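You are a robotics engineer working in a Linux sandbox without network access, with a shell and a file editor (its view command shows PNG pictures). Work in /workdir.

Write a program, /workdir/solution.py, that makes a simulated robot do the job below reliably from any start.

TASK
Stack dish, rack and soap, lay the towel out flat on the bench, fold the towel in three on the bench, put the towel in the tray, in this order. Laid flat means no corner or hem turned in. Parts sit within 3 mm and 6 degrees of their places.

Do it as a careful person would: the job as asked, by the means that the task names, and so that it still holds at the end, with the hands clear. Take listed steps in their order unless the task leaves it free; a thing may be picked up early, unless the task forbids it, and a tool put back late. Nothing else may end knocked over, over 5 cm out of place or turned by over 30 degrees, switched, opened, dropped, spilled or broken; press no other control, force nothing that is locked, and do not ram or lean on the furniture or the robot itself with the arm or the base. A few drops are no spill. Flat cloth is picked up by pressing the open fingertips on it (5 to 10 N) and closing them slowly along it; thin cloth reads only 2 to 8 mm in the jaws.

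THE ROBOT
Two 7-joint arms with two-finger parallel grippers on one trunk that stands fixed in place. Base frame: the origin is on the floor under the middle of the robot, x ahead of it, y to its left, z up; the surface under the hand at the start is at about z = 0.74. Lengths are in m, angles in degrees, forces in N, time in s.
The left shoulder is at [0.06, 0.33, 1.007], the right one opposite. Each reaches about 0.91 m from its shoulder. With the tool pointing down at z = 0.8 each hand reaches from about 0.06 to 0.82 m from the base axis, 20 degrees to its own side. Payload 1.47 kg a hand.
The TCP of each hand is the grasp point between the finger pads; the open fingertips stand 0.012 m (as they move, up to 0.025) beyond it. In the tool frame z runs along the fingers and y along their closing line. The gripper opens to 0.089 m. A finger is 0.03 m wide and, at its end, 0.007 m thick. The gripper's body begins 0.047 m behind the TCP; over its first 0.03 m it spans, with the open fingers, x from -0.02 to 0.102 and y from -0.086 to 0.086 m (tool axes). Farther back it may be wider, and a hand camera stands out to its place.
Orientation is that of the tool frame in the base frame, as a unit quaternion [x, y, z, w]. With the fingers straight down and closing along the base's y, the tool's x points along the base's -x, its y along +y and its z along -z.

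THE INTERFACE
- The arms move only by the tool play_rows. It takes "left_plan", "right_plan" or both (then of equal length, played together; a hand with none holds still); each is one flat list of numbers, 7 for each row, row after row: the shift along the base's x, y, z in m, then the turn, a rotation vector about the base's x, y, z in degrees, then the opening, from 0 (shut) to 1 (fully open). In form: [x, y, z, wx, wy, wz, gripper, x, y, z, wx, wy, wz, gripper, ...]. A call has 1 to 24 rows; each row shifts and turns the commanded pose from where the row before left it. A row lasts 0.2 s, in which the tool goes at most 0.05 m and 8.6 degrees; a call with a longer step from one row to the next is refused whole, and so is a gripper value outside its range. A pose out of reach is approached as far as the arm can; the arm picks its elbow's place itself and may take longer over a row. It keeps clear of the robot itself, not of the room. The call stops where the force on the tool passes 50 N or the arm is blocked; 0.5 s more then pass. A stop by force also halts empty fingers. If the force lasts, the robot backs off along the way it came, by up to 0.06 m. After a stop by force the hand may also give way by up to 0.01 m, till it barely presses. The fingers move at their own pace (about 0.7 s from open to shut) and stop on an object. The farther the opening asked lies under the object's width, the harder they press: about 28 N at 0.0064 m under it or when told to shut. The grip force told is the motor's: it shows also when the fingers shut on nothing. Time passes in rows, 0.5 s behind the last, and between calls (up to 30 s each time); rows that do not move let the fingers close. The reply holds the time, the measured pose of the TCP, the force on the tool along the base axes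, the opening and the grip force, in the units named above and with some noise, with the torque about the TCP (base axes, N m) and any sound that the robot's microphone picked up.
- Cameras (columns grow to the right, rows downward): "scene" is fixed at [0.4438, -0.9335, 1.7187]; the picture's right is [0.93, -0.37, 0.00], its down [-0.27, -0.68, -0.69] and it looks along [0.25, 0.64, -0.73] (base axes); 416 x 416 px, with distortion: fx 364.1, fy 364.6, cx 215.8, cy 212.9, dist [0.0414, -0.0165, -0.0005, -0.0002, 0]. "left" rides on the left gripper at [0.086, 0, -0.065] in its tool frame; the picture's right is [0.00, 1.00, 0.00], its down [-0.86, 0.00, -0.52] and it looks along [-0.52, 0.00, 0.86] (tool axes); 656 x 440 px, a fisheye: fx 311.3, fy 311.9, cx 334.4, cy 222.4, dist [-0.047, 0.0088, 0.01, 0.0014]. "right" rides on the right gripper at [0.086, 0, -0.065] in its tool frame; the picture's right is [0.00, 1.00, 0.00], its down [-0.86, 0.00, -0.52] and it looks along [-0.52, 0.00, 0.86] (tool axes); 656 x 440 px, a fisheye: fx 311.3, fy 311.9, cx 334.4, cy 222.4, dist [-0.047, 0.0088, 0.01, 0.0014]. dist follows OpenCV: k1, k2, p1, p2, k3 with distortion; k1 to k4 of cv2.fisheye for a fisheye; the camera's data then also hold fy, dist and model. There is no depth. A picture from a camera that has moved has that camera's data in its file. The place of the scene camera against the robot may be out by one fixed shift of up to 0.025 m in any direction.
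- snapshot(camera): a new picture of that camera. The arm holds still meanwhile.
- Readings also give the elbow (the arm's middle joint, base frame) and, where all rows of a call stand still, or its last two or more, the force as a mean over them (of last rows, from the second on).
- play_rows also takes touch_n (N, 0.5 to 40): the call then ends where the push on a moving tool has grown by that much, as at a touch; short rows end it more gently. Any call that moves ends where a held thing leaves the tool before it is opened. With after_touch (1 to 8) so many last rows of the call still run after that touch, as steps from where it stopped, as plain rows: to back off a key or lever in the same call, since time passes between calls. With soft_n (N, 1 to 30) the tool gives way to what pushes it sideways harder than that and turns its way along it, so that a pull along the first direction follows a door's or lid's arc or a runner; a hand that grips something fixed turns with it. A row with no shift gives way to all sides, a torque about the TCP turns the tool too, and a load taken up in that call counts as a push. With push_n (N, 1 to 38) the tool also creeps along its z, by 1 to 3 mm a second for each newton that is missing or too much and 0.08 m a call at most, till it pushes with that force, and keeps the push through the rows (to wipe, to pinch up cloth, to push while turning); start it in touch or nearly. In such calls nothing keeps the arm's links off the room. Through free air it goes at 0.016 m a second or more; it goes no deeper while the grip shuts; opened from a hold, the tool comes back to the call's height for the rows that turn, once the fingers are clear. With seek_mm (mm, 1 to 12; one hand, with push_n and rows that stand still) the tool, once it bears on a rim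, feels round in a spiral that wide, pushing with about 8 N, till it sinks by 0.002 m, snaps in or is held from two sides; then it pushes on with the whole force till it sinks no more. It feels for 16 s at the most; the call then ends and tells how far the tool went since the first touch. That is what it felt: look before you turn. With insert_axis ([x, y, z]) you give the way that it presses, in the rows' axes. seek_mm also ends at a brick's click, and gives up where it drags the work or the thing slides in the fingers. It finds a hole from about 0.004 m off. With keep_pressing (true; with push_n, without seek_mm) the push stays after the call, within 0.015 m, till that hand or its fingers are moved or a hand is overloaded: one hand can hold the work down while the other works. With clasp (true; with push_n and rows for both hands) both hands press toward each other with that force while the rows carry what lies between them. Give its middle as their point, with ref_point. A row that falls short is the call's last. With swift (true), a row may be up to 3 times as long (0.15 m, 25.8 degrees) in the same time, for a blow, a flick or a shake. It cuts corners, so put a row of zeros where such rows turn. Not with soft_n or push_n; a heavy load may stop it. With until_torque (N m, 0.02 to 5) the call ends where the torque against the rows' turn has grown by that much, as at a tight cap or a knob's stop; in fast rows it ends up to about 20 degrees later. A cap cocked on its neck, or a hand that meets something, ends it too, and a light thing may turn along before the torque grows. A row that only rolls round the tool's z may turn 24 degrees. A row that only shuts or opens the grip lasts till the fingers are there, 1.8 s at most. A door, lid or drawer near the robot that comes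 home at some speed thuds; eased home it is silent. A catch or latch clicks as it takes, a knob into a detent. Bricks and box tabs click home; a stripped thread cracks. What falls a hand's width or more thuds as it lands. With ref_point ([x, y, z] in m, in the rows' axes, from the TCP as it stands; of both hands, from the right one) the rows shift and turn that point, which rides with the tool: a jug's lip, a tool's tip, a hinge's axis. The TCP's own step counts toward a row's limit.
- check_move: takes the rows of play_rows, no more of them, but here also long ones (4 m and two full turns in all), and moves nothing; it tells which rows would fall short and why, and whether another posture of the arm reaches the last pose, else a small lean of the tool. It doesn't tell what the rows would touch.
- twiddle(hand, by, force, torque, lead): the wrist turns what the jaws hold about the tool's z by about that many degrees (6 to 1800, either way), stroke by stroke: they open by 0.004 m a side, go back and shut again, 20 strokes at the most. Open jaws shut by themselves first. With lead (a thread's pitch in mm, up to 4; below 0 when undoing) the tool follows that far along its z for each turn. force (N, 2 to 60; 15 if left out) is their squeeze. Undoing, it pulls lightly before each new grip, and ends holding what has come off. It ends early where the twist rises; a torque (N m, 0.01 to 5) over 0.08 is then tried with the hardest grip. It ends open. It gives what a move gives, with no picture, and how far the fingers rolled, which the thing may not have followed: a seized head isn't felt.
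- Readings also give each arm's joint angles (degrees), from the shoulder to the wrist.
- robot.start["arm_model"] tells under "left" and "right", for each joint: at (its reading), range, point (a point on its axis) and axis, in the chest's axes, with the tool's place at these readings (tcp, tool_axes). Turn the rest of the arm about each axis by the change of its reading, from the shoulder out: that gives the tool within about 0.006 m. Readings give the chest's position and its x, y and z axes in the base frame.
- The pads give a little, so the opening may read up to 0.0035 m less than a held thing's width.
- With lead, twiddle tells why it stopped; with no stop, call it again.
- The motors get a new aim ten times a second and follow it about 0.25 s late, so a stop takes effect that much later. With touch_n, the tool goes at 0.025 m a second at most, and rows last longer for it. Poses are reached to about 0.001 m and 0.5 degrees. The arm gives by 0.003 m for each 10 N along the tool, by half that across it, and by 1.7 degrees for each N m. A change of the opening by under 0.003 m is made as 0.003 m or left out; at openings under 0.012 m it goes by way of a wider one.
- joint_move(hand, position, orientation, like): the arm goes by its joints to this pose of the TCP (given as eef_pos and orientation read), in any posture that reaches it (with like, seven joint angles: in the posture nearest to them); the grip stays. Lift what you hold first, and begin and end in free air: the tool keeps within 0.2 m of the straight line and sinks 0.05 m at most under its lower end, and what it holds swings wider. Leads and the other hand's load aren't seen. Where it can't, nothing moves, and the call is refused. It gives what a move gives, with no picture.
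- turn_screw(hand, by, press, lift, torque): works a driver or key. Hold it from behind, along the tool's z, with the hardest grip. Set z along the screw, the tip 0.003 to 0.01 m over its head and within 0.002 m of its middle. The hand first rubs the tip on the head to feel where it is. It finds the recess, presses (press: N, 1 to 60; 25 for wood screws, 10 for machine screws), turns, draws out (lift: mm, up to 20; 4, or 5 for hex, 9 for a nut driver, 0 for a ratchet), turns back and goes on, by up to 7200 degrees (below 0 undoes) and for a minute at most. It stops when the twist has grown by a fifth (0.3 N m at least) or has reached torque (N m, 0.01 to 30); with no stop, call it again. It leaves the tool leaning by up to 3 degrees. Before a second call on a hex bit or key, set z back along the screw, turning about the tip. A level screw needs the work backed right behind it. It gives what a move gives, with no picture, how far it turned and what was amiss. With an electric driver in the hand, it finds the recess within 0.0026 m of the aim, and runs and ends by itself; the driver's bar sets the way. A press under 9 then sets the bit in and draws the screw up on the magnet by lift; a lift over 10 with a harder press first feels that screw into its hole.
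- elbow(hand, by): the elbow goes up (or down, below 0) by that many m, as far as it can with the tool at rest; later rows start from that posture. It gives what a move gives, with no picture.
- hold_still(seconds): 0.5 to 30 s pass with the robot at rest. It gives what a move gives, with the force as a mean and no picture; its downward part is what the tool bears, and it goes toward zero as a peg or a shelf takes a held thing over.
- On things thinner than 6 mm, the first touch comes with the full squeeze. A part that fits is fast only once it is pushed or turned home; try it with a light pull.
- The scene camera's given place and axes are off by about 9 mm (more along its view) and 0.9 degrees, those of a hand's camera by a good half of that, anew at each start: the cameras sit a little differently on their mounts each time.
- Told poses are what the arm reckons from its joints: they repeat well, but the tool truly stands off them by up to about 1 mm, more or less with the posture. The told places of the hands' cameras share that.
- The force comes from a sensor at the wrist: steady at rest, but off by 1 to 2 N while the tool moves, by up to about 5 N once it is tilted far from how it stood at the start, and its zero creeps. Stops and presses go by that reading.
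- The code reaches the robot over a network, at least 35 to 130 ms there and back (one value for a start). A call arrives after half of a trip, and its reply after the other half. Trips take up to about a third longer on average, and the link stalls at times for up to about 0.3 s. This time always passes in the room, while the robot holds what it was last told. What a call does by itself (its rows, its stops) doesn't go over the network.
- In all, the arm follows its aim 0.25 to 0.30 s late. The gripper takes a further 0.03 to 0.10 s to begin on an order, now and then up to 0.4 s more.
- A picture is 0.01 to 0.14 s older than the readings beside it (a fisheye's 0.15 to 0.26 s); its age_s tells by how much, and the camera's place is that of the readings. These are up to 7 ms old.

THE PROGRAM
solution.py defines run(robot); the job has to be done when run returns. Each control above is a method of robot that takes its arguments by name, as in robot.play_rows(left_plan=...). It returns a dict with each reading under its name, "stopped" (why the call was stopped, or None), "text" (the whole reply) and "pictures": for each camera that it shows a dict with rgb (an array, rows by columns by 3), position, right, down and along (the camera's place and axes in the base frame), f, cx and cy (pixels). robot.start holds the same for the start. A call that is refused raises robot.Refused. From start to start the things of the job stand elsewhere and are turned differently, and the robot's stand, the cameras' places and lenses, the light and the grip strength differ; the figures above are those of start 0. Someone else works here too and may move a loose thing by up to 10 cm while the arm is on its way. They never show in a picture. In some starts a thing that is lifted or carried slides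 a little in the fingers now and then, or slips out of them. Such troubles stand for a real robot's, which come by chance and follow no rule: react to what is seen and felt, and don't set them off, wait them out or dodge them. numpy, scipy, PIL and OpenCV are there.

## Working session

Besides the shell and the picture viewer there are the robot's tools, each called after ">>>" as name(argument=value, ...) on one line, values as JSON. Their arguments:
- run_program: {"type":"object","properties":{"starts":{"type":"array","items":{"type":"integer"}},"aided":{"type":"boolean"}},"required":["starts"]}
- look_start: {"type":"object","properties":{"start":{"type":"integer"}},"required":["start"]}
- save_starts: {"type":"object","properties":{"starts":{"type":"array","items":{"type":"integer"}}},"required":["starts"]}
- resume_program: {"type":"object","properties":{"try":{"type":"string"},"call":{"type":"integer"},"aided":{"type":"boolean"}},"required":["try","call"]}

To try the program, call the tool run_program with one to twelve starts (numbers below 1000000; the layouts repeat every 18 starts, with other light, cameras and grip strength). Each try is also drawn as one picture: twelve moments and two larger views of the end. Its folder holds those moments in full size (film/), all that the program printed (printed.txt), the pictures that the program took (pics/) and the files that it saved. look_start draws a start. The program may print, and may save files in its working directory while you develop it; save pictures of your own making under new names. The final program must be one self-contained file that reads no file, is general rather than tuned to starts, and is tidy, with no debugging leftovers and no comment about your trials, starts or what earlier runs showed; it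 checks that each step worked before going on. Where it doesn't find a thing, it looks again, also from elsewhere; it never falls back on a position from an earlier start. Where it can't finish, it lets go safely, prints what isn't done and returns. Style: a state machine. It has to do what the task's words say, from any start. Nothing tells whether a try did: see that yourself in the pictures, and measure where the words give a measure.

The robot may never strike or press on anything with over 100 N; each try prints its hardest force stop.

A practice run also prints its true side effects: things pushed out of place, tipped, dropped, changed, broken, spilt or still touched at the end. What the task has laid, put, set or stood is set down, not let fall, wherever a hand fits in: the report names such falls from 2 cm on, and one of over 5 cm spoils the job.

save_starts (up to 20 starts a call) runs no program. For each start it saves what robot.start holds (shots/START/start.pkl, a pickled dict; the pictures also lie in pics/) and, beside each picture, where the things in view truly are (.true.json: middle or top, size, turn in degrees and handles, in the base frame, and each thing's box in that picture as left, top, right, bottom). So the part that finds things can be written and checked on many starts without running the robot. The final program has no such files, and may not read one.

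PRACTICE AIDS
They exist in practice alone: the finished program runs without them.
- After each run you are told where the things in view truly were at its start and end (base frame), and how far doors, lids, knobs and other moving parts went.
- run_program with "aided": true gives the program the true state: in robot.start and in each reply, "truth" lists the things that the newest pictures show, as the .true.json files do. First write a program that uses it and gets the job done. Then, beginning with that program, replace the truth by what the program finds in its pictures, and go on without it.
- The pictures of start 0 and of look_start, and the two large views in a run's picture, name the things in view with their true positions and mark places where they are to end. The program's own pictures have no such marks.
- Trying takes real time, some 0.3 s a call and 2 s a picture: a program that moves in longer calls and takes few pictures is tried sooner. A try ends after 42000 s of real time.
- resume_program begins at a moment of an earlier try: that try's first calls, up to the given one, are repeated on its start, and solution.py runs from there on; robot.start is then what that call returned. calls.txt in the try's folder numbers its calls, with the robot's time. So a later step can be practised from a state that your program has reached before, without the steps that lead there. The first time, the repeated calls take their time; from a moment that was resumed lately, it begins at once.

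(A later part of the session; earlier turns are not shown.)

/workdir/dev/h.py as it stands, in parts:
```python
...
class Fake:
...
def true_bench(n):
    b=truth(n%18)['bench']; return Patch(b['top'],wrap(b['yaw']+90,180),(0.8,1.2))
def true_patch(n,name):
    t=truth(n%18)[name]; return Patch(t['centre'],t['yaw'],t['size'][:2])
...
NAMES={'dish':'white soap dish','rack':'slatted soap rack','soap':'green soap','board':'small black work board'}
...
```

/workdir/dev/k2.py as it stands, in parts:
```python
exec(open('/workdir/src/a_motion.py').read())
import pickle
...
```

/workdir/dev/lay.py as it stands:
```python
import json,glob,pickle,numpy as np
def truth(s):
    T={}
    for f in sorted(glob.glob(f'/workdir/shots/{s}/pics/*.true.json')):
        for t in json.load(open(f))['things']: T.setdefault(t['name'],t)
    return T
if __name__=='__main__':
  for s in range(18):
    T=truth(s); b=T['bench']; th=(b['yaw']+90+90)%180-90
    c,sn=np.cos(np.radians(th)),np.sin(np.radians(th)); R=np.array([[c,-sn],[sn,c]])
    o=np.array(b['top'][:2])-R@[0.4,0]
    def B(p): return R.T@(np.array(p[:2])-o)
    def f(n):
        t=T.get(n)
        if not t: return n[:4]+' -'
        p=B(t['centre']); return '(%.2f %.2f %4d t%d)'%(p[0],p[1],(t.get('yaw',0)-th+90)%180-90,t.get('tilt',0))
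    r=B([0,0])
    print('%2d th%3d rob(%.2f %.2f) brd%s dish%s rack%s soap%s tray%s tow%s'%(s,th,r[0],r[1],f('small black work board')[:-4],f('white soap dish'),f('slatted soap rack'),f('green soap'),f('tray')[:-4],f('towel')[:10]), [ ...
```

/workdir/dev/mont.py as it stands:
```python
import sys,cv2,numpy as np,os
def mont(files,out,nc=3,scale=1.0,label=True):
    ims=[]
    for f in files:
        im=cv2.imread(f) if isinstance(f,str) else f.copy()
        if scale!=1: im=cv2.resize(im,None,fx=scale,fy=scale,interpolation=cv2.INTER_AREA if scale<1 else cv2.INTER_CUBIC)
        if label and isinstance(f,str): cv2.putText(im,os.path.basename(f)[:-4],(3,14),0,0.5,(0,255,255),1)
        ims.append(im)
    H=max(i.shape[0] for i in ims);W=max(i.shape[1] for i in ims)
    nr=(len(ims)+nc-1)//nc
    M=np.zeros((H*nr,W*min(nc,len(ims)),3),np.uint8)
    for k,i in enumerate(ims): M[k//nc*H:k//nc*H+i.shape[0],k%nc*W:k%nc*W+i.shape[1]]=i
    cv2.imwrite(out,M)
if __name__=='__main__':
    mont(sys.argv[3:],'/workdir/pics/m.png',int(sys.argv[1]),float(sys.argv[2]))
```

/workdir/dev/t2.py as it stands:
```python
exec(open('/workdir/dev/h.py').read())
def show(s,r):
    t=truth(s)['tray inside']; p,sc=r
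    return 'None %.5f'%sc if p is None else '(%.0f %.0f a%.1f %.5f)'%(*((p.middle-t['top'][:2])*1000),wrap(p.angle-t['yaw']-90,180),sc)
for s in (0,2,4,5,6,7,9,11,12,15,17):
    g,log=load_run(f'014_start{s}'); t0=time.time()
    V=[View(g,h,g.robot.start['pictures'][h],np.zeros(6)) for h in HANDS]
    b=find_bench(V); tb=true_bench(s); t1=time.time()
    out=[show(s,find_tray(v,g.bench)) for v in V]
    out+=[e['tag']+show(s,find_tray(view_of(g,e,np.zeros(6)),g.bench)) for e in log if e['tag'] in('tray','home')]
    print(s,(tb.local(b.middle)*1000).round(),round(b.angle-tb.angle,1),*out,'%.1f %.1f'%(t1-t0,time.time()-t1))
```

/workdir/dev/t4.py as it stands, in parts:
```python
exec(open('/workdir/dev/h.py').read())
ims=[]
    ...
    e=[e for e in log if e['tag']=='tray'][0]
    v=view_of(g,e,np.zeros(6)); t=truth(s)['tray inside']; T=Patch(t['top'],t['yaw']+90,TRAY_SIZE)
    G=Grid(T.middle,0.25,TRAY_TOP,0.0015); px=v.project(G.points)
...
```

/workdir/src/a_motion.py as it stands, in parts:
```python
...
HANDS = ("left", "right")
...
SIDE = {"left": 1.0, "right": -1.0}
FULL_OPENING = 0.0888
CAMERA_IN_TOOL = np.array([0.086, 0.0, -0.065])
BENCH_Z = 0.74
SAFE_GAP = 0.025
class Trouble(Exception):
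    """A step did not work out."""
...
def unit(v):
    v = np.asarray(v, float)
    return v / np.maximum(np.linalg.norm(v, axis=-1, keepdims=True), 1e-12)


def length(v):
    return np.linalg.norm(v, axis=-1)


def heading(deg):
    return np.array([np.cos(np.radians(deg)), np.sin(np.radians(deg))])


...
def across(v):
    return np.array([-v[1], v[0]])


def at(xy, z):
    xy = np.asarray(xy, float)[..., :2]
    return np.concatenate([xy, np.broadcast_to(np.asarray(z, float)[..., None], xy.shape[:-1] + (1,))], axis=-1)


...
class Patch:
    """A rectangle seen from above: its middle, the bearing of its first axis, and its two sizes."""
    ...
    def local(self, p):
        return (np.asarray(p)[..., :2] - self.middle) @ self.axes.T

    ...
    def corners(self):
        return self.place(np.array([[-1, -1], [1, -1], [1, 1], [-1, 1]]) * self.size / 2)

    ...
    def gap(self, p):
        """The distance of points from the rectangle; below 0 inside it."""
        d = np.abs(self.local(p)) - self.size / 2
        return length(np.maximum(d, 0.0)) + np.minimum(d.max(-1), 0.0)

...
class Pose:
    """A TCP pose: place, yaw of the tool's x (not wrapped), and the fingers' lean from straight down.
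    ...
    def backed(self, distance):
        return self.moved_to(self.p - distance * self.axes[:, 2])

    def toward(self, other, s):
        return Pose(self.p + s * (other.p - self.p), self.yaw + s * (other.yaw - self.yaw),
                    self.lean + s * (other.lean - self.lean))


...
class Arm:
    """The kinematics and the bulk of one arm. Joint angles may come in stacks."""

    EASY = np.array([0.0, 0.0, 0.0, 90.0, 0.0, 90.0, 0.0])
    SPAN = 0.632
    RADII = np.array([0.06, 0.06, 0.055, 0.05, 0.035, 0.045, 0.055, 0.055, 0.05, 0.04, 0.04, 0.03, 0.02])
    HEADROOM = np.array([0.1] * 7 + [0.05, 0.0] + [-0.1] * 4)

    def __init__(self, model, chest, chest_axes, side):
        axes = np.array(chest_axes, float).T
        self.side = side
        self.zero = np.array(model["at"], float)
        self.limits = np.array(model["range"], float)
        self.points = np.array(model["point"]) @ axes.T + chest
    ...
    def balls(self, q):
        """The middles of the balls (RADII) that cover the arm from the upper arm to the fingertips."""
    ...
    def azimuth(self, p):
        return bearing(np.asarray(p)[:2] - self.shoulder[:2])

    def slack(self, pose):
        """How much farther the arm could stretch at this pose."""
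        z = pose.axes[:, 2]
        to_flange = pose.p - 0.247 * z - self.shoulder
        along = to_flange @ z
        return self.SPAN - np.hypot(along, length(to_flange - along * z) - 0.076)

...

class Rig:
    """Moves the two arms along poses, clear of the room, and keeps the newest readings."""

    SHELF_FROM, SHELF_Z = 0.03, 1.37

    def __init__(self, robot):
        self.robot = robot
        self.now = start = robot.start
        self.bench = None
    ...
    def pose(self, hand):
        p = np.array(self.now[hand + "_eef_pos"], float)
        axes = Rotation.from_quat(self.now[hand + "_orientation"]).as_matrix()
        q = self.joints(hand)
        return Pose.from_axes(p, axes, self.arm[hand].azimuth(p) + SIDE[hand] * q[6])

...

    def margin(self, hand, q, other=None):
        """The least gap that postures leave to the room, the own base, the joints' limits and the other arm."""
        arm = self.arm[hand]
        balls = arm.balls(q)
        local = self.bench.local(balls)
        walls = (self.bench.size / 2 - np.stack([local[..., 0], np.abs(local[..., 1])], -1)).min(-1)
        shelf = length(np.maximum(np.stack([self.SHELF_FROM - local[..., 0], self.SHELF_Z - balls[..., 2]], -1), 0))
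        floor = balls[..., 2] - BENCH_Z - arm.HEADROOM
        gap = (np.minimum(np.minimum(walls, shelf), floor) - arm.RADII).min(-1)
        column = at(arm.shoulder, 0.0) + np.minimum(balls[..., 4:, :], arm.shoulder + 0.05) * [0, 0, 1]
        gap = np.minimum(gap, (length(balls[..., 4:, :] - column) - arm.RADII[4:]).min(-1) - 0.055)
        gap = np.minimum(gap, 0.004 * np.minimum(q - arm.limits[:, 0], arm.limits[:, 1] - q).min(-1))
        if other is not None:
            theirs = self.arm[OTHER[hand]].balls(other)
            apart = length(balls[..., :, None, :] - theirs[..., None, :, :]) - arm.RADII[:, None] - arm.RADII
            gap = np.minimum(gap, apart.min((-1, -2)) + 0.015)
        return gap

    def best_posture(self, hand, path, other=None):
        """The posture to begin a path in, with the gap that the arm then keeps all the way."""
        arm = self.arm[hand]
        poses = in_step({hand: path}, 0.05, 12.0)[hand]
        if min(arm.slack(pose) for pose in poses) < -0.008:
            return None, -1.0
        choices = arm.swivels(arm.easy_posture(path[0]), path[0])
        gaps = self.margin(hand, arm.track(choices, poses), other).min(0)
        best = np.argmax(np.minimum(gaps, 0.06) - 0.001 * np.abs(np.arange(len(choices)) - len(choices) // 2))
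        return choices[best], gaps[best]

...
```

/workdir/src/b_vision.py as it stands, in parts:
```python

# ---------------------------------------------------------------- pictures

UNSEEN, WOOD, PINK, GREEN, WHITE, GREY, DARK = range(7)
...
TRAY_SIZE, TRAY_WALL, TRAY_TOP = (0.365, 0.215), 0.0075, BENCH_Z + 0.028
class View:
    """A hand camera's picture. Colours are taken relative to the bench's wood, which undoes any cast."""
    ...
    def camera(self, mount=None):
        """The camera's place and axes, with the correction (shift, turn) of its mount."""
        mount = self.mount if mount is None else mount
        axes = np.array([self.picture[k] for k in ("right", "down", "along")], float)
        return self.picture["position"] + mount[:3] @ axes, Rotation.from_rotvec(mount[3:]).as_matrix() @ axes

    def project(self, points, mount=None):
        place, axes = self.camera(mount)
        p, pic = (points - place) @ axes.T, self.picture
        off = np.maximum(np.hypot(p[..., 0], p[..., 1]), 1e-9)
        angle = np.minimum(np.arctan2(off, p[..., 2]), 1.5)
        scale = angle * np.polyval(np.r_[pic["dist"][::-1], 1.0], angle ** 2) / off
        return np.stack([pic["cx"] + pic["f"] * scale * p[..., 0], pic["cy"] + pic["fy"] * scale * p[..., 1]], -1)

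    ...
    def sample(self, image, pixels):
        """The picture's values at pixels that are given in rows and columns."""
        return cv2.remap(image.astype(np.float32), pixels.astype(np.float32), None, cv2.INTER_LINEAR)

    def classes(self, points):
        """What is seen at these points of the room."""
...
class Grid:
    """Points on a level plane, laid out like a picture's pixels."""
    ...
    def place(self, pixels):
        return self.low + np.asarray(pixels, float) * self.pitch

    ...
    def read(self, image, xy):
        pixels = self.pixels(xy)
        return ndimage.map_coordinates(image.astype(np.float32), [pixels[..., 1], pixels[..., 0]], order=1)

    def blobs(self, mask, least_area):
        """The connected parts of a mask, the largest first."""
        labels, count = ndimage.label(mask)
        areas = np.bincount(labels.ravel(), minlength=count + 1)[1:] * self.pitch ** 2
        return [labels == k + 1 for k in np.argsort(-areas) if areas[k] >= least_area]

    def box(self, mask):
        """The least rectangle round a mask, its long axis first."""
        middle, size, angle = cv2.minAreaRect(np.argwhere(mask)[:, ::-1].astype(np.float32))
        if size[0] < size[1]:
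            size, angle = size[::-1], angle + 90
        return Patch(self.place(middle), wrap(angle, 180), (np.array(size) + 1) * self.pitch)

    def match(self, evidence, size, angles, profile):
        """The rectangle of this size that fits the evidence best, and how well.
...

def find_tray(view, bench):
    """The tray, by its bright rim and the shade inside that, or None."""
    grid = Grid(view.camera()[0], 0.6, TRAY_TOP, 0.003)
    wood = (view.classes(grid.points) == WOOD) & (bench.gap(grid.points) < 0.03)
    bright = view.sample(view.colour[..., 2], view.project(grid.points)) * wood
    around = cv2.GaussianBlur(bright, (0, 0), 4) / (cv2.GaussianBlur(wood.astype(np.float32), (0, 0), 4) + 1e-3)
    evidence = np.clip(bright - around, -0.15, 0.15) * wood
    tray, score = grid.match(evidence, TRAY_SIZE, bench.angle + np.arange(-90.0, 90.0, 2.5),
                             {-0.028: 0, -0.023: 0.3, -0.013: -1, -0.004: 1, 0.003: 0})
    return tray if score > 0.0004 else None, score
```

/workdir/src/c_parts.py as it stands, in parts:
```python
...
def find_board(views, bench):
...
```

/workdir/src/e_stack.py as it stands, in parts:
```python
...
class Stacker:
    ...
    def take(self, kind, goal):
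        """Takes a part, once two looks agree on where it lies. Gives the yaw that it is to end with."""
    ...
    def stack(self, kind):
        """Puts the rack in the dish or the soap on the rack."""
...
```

View /workdir/pics/m.png

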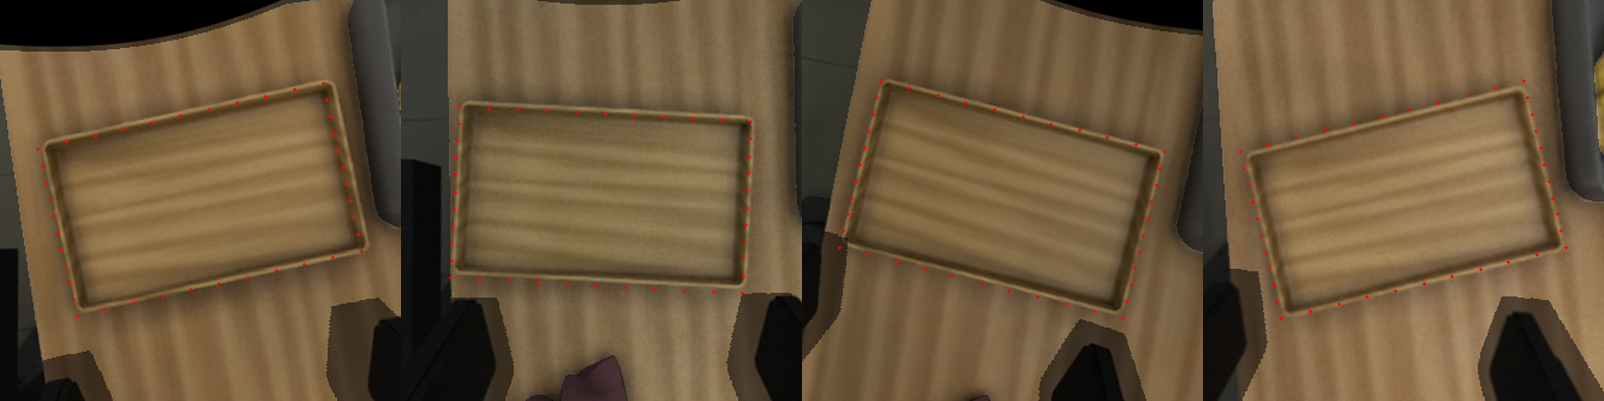

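```bash
cd /workdir && python3 - <<'EOF'
s=open('src/b_vision.py').read()
i=s.index('def find_tray')
s=s[:i]+'''def find_tray(view, bench):
    """The tray, by the band of shade along its walls, or None."""
    grid = Grid(view.camera()[0], 0.6, TRAY_TOP, 0.004)
    wood = (view.classes(grid.points) == WOOD) & (bench.gap(grid.points) < 0.03)
    bright = view.sample(view.colour[..., 2], view.project(grid.points)) * wood
    around = cv2.GaussianBlur(bright, (0, 0), 7) / (cv2.GaussianBlur(wood.astype(np.float32), (0, 0), 7) + 1e-3)
    shade = np.clip((around - bright - 0.08) / 0.12, 0.0, 1.0) * wood
    tray, score = grid.match(shade, TRAY_SIZE, bench.angle + np.arange(-90.0, 90.0, 3.0),
                             {-0.045: 0, -0.035: -0.5, -0.025: 0, -0.012: 1, 0.002: 0})
    return tray if score > 0.0004 else None, score
'''
open('src/b_vision.py','w').write(s)
EOF
python3 dev/t2.py
```

```text
0 [3. 1.] 0.4 (16 627 a22.0 0.00307) (-17 17 a1.0 0.00605) home(-2 3 a-0.2 0.00485) tray(-0 1 a-0.2 0.00795) 0.6 1.4
2 [-4.  4.] -1.2 (-11 30 a0.4 0.00597) (-24 14 a1.6 0.00786) home(-11 -3 a1.0 0.00365) tray(-2 -4 a0.4 0.00842) 0.5 1.5
4 [-2.  8.] 1.4 (-6 303 a89.6 0.00391) (-8 19 a-1.0 0.00733) home(-0 3 a-0.4 0.00614) tray(-7 7 a0.2 0.00825) 0.5 1.5
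5 [-9. -5.] 1.0 (-13 48 a-2.8 0.00359) (-8 11 a-0.4 0.00704) home(11 5 a-0.4 0.00637) tray(3 -5 a-0.4 0.00870) 0.5 1.4
6 [ 4. -5.] -0.8 (-5 32 a-2.0 0.00451) (-10 11 a-0.8 0.00860) home(2 9 a-0.2 0.00580) tray(4 -4 a-0.8 0.00747) 0.5 1.2
7 [-9.  2.] 1.8 (43 307 a65.0 0.00304) (-13 18 a-1.0 0.00856) home(10 1 a-0.4 0.00593) tray(-5 -7 a-1.0 0.00855) 0.5 1.2
9 [-2. -5.] -0.4 (-15 39 a-0.4 0.00603) (-11 13 a-1.0 0.00785) home(-0 1 a-0.4 0.00511) tray(-0 1 a0.2 0.00878) 0.5 1.2
11 [ -2. -14.] -0.6 (-9 30 a0.4 0.00642) (-16 21 a-1.4 0.00840) home(1 2 a-1.4 0.00487) tray(-5 -2 a-1.4 0.00658) 0.5 1.2
12 [-4. 16.] 0.0 (-2 25 a-0.8 0.00528) (-6 24 a-1.4 0.00699) home(1 -3 a-0.8 0.00680) tray(-4 -0 a-1.4 0.00826) 0.5 1.2
15 [-1. -2.] 0.0 (305 175 a1.6 0.00252) (-5 -5 a0.4 0.00648) home(7 4 a1.0 0.00622) tray(5 -6 a1.0 0.00802) 0.5 1.2
17 [-5.  4.] 0.0 (-9 32 a0.8 0.00624) (-21 19 a-1.0 0.00765) home(5 -1 a-1.0 0.00398) tray(-2 -5 a0.2 0.00781) 0.5 1.2
```

```bash
cd /workdir && sed -i 's/grid = Grid(view.camera()\[0\], 0.6, TRAY_TOP, 0.004)/grid = Grid(view.camera()[0], 0.6, BENCH_Z + 0.012, 0.004)/; s/{-0.045: 0, -0.035: -0.5, -0.025: 0, -0.012: 1, 0.002: 0}/{-0.04: 0, -0.03: -0.5, -0.02: 0, -0.006: 1, 0.008: 0}/' src/b_vision.py && python3 dev/t2.py
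```

```text
0 [3. 1.] 0.4 (20 619 a20.8 0.00333) (-13 1 a-0.2 0.00697) home(-2 -1 a-0.2 0.00525) tray(-0 1 a-0.2 0.00862) 0.4 1.2
2 [-4.  4.] -1.2 (-55 202 a-0.2 0.00512) (-16 2 a1.6 0.00884) home(-7 1 a1.6 0.00398) tray(-2 -8 a0.4 0.00919) 0.4 1.2
4 [-2.  8.] 1.4 (2 283 a89.6 0.00418) (4 7 a0.2 0.00873) home(-4 -1 a0.2 0.00705) tray(-7 3 a0.2 0.00914) 0.5 1.3
5 [-9. -5.] 1.0 (-9 21 a-3.4 0.00363) (-4 -1 a-0.4 0.00843) home(7 1 a-0.4 0.00698) tray(3 -9 a-0.4 0.00930) 0.5 1.3
6 [ 4. -5.] -0.8 (-1 4 a-2.0 0.00454) (-2 -1 a-0.2 0.00928) home(-2 5 a-0.8 0.00628) tray(4 -4 a-0.8 0.00814) 0.5 1.2
7 [-9.  2.] 1.8 (115 215 a-1.6 0.00338) (-9 6 a-0.4 0.00974) home(6 -7 a-1.6 0.00665) tray(-1 -7 a-0.4 0.00921) 0.5 1.2
9 [-2. -5.] -0.4 (-7 15 a0.2 0.00608) (-3 1 a-0.4 0.00822) home(-4 1 a0.8 0.00553) tray(-0 1 a0.2 0.00950) 0.5 1.2
11 [ -2. -14.] -0.6 (-1 6 a0.4 0.00648) (-8 13 a-1.4 0.00945) home(1 -2 a-2.6 0.00532) tray(-1 -2 a-2.0 0.00709) 0.5 1.2
12 [-4. 16.] 0.0 (2 1 a-0.8 0.00546) (2 8 a-0.8 0.00776) home(-3 -7 a-0.8 0.00733) tray(-4 -0 a-1.4 0.00896) 0.5 1.2
15 [-1. -2.] 0.0 (-79 603 a61.0 0.00240) (3 -13 a-0.2 0.00718) home(3 0 a-1.4 0.00707) tray(5 -6 a0.4 0.00872) 0.5 1.3
17 [-5.  4.] 0.0 (3 8 a0.2 0.00620) (-13 7 a0.2 0.00862) home(5 -1 a0.2 0.00406) tray(2 -9 a0.2 0.00852) 0.5 1.3
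```

```bash
cd /workdir && python3 - <<'EOF'
s=open('src/b_vision.py').read()
s=s.replace("    return tray if score > 0.0004 else None, score\n","    return tray if score > 0.0056 else None\n")
s+='''

def find_clutter(views, bench, known):
    """Rectangles round whatever else stands on the bench."""
    grid = Grid(bench.middle, 0.7, BENCH_Z, 0.005)
    found = np.array([view.classes(grid.points) for view in views])
    strange = (found != UNSEEN).any(0) & ~np.isin(found, (WOOD, PINK)).any(0) & (bench.gap(grid.points) < -0.03)
    for patch in known:
        strange &= patch.gap(grid.points) > 0.03
    return [grid.box(blob) for blob in grid.blobs(ndimage.binary_opening(strange, iterations=2), 0.003)]
'''
open('src/b_vision.py','w').write(s)
EOF
cat > dev/t5.py <<'EOF'
exec(open('/workdir/dev/h.py').read())
ims=[]
for s in range(18):
    g=Rig(Fake(s)); b=g.bench=true_bench(s); t=truth(s)['tray inside']; T=Patch(t['top'],t['yaw']+90,TRAY_SIZE); B=true_patch(s,NAMES['board'])
    V=[View(g,h,g.now['pictures'][h],np.zeros(6)) for h in HANDS]
    fb=find_board(V,b); ft=find_tray(V[1],b)
    C=find_clutter(V,b,[T,B])
    print(s,'board',None if fb is None else (B.local(fb.middle)*1000).round(),'tray',None if ft is None else (T.local(ft.middle)*1000).round(),'trayleft %.2f'%b.local(T.corners())[:,1].max(),[('x>%.2f'%(b.local(c.corners())[:,0].min()+0.4),'y %.2f..%.2f'%(b.local(c.corners())[:,1].min(),b.local(c.corners())[:,1].max())) for c in C])
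    uv=np.stack(np.meshgrid(np.arange(0.62,-0.62,-0.005),np.arange(0.42,-0.8,-0.005))[::-1],-1)
    P=at(b.place(uv),0.74); im=0; w=1e-6
    for v in V:
        px=v.project(P); k=v.sample(v.seen,px)[...,None]; im=im+v.sample(v.rgb,px)*k; w=w+k
    im=np.ascontiguousarray((im/w)[...,::-1].astype(np.uint8))
    px=lambda p:(np.array([0.62-b.local(p)[...,1],0.42-b.local(p)[...,0]]).T/0.005).astype(np.int32)
    for c in C+[T,B,b]: cv2.polylines(im,[px(c.corners())],True,(0,0,255),1)
    for h in HANDS: cv2.circle(im,tuple(px(g.arm[h].shoulder)),142,(255,255,0),1)
    cv2.putText(im,str(s),(3,14),0,0.5,(0,255,255),1); ims.append(im[:190])
mont(ims,'pics/m.png',6)
EOF
python3 dev/t5.py
```

```text
0 board [ 3. -4.] tray [-13.  -2.] trayleft -0.17 [('x>0.45', 'y -0.50..-0.21'), ('x>0.46', 'y -0.57..-0.42'), ('x>0.27', 'y 0.35..0.49')]
1 board [7. 2.] tray [-2.  8.] trayleft -0.20 [('x>0.44', 'y -0.57..-0.28')]
2 board [ -2. -10.] tray [-15.   6.] trayleft -0.19 [('x>0.46', 'y -0.57..-0.28'), ('x>0.26', 'y 0.39..0.53')]
3 board [-2.  0.] tray [-6. -1.] trayleft -0.18 [('x>0.46', 'y -0.57..-0.29'), ('x>0.35', 'y 0.37..0.44')]
4 board [ -4. -12.] tray [6. 6.] trayleft -0.19 [('x>0.46', 'y -0.57..-0.30'), ('x>0.27', 'y 0.40..0.52')]
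5 board [7. 7.] tray [-4. -0.] trayleft -0.22 [('x>0.45', 'y -0.57..-0.30'), ('x>0.29', 'y 0.43..0.52')]
6 board [9. 4.] tray [-2. -1.] trayleft -0.17 [('x>0.45', 'y -0.57..-0.31')]
7 board [ 2. -3.] tray [-9.  6.] trayleft -0.18 [('x>0.44', 'y -0.58..-0.29')]
8 board [-2.  3.] tray [9. 5.] trayleft -0.19 [('x>0.46', 'y -0.57..-0.30')]
9 board [ 6. -6.] tray [-3.  0.] trayleft -0.14 [('x>0.44', 'y -0.58..-0.28')]
10 board [4. 1.] tray [-10.   8.] trayleft -0.25 [('x>0.47', 'y -0.52..-0.21'), ('x>0.43', 'y -0.60..-0.49')]
11 board [15.  3.] tray [-9. 12.] trayleft -0.16 [('x>0.45', 'y -0.57..-0.29')]
12 board [ 3. -8.] tray [-0.  8.] trayleft -0.13 [('x>0.45', 'y -0.58..-0.31'), ('x>0.33', 'y 0.34..0.46')]
13 board [ 3. -0.] tray [-2. 11.] trayleft -0.18 [('x>0.45', 'y -0.57..-0.29'), ('x>0.30', 'y 0.37..0.51')]
14 board [-2.  2.] tray [-6. -6.] trayleft -0.18 [('x>0.46', 'y -0.57..-0.30')]
15 board [-1. -2.] tray [  6. -12.] trayleft -0.25 [('x>0.47', 'y -0.46..-0.23'), ('x>0.47', 'y -0.57..-0.38')]
16 board [-3.  1.] tray [-4. 18.] trayleft -0.15 [('x>0.44', 'y -0.57..-0.28')]
17 board [12. -5.] tray [-13.   7.] trayleft -0.20 [('x>0.46', 'y -0.57..-0.29'), ('x>0.31', 'y 0.46..0.53')]
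```

View /workdir/pics/m.png

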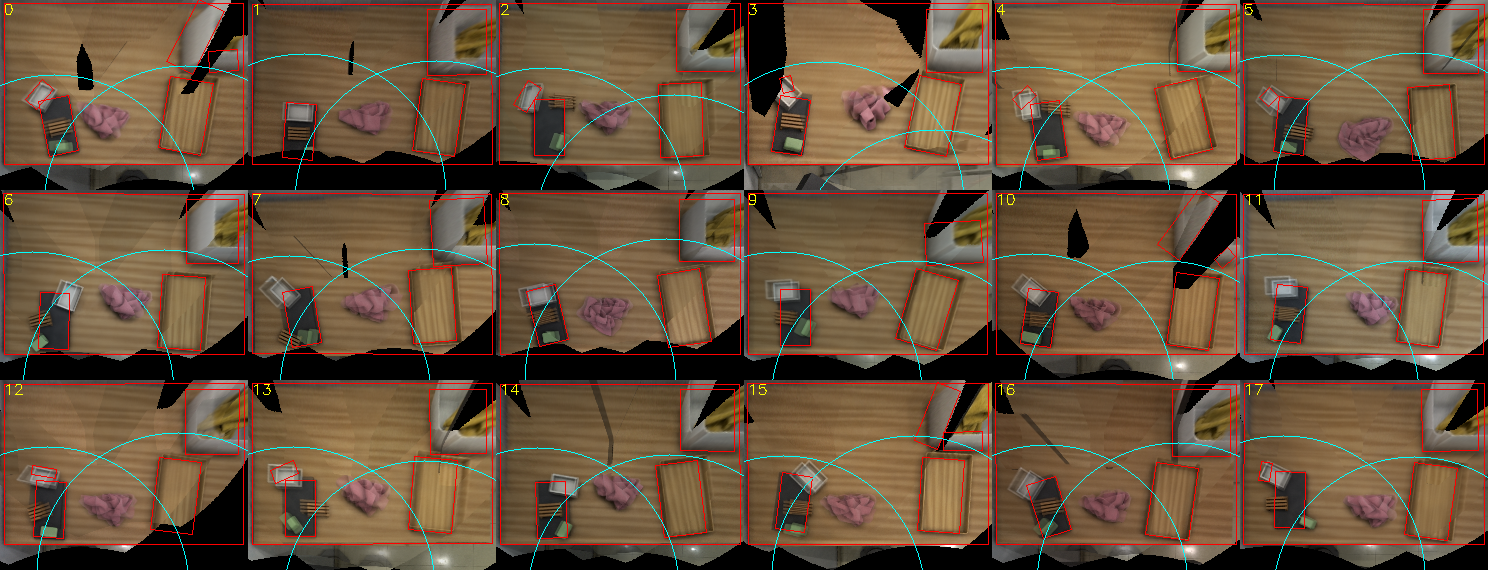

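```bash
cd /workdir && python3 - <<'EOF'
s=open('src/a_motion.py').read()
old=s[s.index("    def slack(self, pose):"):s.index("class Rig:")]
new='''    def slack(self, p, z):
        """How much farther the arm could stretch with the TCP at p and the tool's z along z."""
        to_flange = p - self.TOOL_LENGTH * z - self.shoulder
        along = (to_flange * z).sum(-1)
        return self.SPAN - np.hypot(along, length(to_flange - along[..., None] * z) - 0.076)


'''
s=s.replace(old,new)
s=s.replace("    SPAN = 0.632\n","    SPAN, TOOL_LENGTH = 0.632, 0.247\n")
s=s.replace("min(arm.slack(pose) for pose in poses)","min(arm.slack(pose.p, pose.axes[:, 2]) for pose in poses)")
s=s.replace('''    def margin(self, hand, q, other=None):''','''    def shelf_gap(self, points):
        ahead = self.bench.local(points)[..., 0]
        return length(np.maximum(np.stack([self.SHELF_FROM - ahead, self.SHELF_Z - points[..., 2]], -1), 0))

    def spare(self, hand, tips, lean):
        """How much room the arm has left with its shut fingertips at these points, leaning by these vectors."""
        arm, angle = self.arm[hand], np.radians(length(lean))
        z = at(unit(lean) * np.sin(angle)[..., None], -np.cos(angle))
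        p = tips - SHUT_TIP * z
        wrist = p - arm.TOOL_LENGTH * z
        cramped = length((wrist - arm.shoulder)[..., :2]) - 0.2
        return np.minimum(np.minimum(arm.slack(p, z), cramped), self.shelf_gap(wrist) - 0.13)

    def reaching(self, hand, xy, height, yaw, way=None, most=65.0):
        """The pose with the shut fingertips this high over xy. It leans as it must: outward, or along `way`."""
        tips, out = at(xy, BENCH_Z + height), heading(self.arm[hand].azimuth(xy))
        if way is not None:
            out = np.asarray(way) * np.sign(np.dot(way, out))
        leans = np.arange(0.0, most + 0.1, 2.5)[:, None] * out
        lean = leans[np.argmax(np.minimum(self.spare(hand, tips, leans), 0.0))]
        return Pose(tips, yaw, lean).backed(SHUT_TIP)

    def margin(self, hand, q, other=None):''')
s=s.replace('''        shelf = length(np.maximum(np.stack([self.SHELF_FROM - local[..., 0], self.SHELF_Z - balls[..., 2]], -1), 0))
''','')
s=s.replace("np.minimum(np.minimum(walls, shelf), floor)","np.minimum(np.minimum(walls, self.shelf_gap(balls)), floor)")
s=s.replace("FULL_OPENING = 0.0888\n","FULL_OPENING = 0.0888\nSHUT_TIP = 0.025\n")
s=s.replace('''    def toward(self, other, s):''','''    def tips(self):
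        return self.p + SHUT_TIP * self.axes[:, 2]

    def toward(self, other, s):''')
open('src/a_motion.py','w').write(s)
EOF
grep -n "reaching\|slack" src/*.py
cat > src/f_cloth.py <<'EOF'


# ---------------------------------------------------------------- the towel in pictures

TOWEL_SIZE = np.array([0.40, 0.30])
CLOTH_Z = BENCH_Z + 0.005


class Tip:
    """A place where the towel's outline comes to a point: where it points, and how wide it opens in degrees."""

    def __init__(self, p, out, spread):
        self.p, self.out, self.spread = p, out, spread


class Sheet:
    """The towel's outline on the bench, as one or more pictures show it."""

    def __init__(self, views, middle, half):
        self.grid = grid = Grid(middle, half, CLOTH_Z, 0.002)
        found = np.array([view.classes(grid.points) for view in views])
        self.seen = (found != UNSEEN).any(0)
        pink = ndimage.binary_closing(self.seen & np.isin(found, (PINK, UNSEEN)).all(0), iterations=2)
        blobs = grid.blobs(ndimage.binary_opening(pink, iterations=2), 0.0008)
        if not blobs:
            raise Trouble("the towel is not in sight")
        self.mask = ndimage.binary_fill_holes(np.any(blobs, axis=0))
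        self.area = self.mask.sum() * grid.pitch ** 2
        self.box = grid.box(self.mask)
        self.whole = ndimage.binary_erosion(self.seen, iterations=3)[self.mask].all()

    def tips(self, radius=0.05):
        reach = int(radius / self.grid.pitch)
        offsets = np.stack(np.meshgrid(*[np.arange(-reach, reach + 1)] * 2), -1)
        disk = (length(offsets) <= reach) / (length(offsets) <= reach).sum()
        cover, known, *pull = (cv2.filter2D(image.astype(np.float32), -1, kernel, borderType=cv2.BORDER_CONSTANT)
                               for image, kernel in ((self.mask, disk), (self.seen, disk), (self.mask, disk * offsets[..., 0]),
                                                     (self.mask, disk * offsets[..., 1])))
        inside = ndimage.binary_erosion(self.seen, iterations=6)
        found = []
        for contour in cv2.findContours(self.mask.astype(np.uint8), cv2.RETR_EXTERNAL, cv2.CHAIN_APPROX_NONE)[0]:
            x, y = contour[:, 0].T
            share = cover[y, x] + (1 - known[y, x]) / 2
            for k in np.argsort(share):
                p = self.grid.place([x[k], y[k]])
                lowest = share[k] <= np.take(share, np.arange(k - reach // 2, k + reach // 2 + 1), mode="wrap").min()
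                if share[k] < 0.42 and lowest and inside[y[k], x[k]] and all(length(p - tip.p) > 0.03 for tip in found):
                    found.append(Tip(p, -unit([pull[0][y[k], x[k]], pull[1][y[k], x[k]]]), 360 * float(cover[y[k], x[k]])))
        return found

    def missing(self, xy):
        """How far these points are from the cloth."""
        return self.grid.read(ndimage.distance_transform_edt(~self.mask) * self.grid.pitch, xy)


def hanging_length(view, holder):
    """How far the towel hangs down from the fingertips that hold it."""
    sideways = at(across(unit((holder - view.camera()[0])[:2])), 0.0)
    drop, aside = np.meshgrid(np.arange(0.1, 0.52, 0.003), np.arange(-0.16, 0.16, 0.003), indexing="ij")
    pink = view.classes(holder + aside[..., None] * sideways - drop[..., None] * [0.0, 0.0, 1.0]) == PINK
    pink = ndimage.binary_opening(pink, iterations=1)
    return float(drop[pink].max()) if pink.any() else 0.0


# ---------------------------------------------------------------- room on the bench

class Worktop:
    """What stands on the bench, and where the towel and the hands have room."""

    def __init__(self, rig, low, tall):
        self.rig, self.low, self.tall = rig, low, tall
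        self.grid = Grid(rig.bench.middle, 0.9, BENCH_Z, 0.005)
        points = self.grid.points
        self.to_tall = np.min([patch.gap(points) for patch in tall], axis=0)
        self.to_any = np.min([patch.gap(points) for patch in low] + [self.to_tall, -rig.bench.gap(points)], axis=0)

    def gap(self, xy):
        """The room that cloth has at these places."""
        return self.grid.read(self.to_any, xy)

    def tall_gap(self, xy):
        return self.grid.read(self.to_tall, xy)

    def site(self, cloth, hands, aloft=(), turns=range(-90, 91, 5), facing=0.0):
        """The frame in which a step has most room, as a patch with no size.

        In that frame, `cloth` has points where the towel lies, `aloft` where it or a hand passes low over the
        bench, and `hands` has (hand, point, height, greatest lean).
        """
        rig, best = self.rig, (-np.inf, None)
        steps = np.meshgrid(np.arange(-0.45, 0.1, 0.01), np.arange(-0.3, 0.301, 0.01))
        spots = rig.bench.place(np.stack(steps, -1).reshape(-1, 2))
        for turn in turns:
            axes = Patch((0, 0), facing + turn, (0, 0)).axes
            room = self.gap(spots[:, None] + np.asarray(cloth) @ axes).min(1)
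            for point in aloft:
                room = np.minimum(room, self.tall_gap(spots + np.asarray(point) @ axes))
            spare = np.inf
            for hand, point, height, most in hands:
                xy = spots + np.asarray(point) @ axes
                leans = np.linspace(0.0, most, 1 + int(most // 20))[:, None, None] * unit(xy - rig.arm[hand].shoulder[:2])
                spare = np.minimum(spare, rig.spare(hand, at(xy, BENCH_Z + height), leans).max(0))
            score = (np.minimum(room, 0.02) + 0.15 * np.minimum(room, 0.08) + 3 * np.minimum(spare, 0.0)
                     + 0.15 * np.minimum(spare, 0.04) - 0.00008 * abs(turn))
            if score.max() > best[0]:
                k = score.argmax()
                best = (score[k], Patch(spots[k], facing + turn, (0, 0)))
                best[1].room, best[1].spare = room[k], spare[k]
        return best[1]
EOF
```

```text
src/a_motion.py:236:    def slack(self, p, z):
src/a_motion.py:288:        return np.minimum(np.minimum(arm.slack(p, z), cramped), self.shelf_gap(wrist) - 0.13)
src/a_motion.py:290:    def reaching(self, hand, xy, height, yaw, way=None, most=65.0):
src/a_motion.py:320:        if min(arm.slack(pose.p, pose.axes[:, 2]) for pose in poses) < -0.008:
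```

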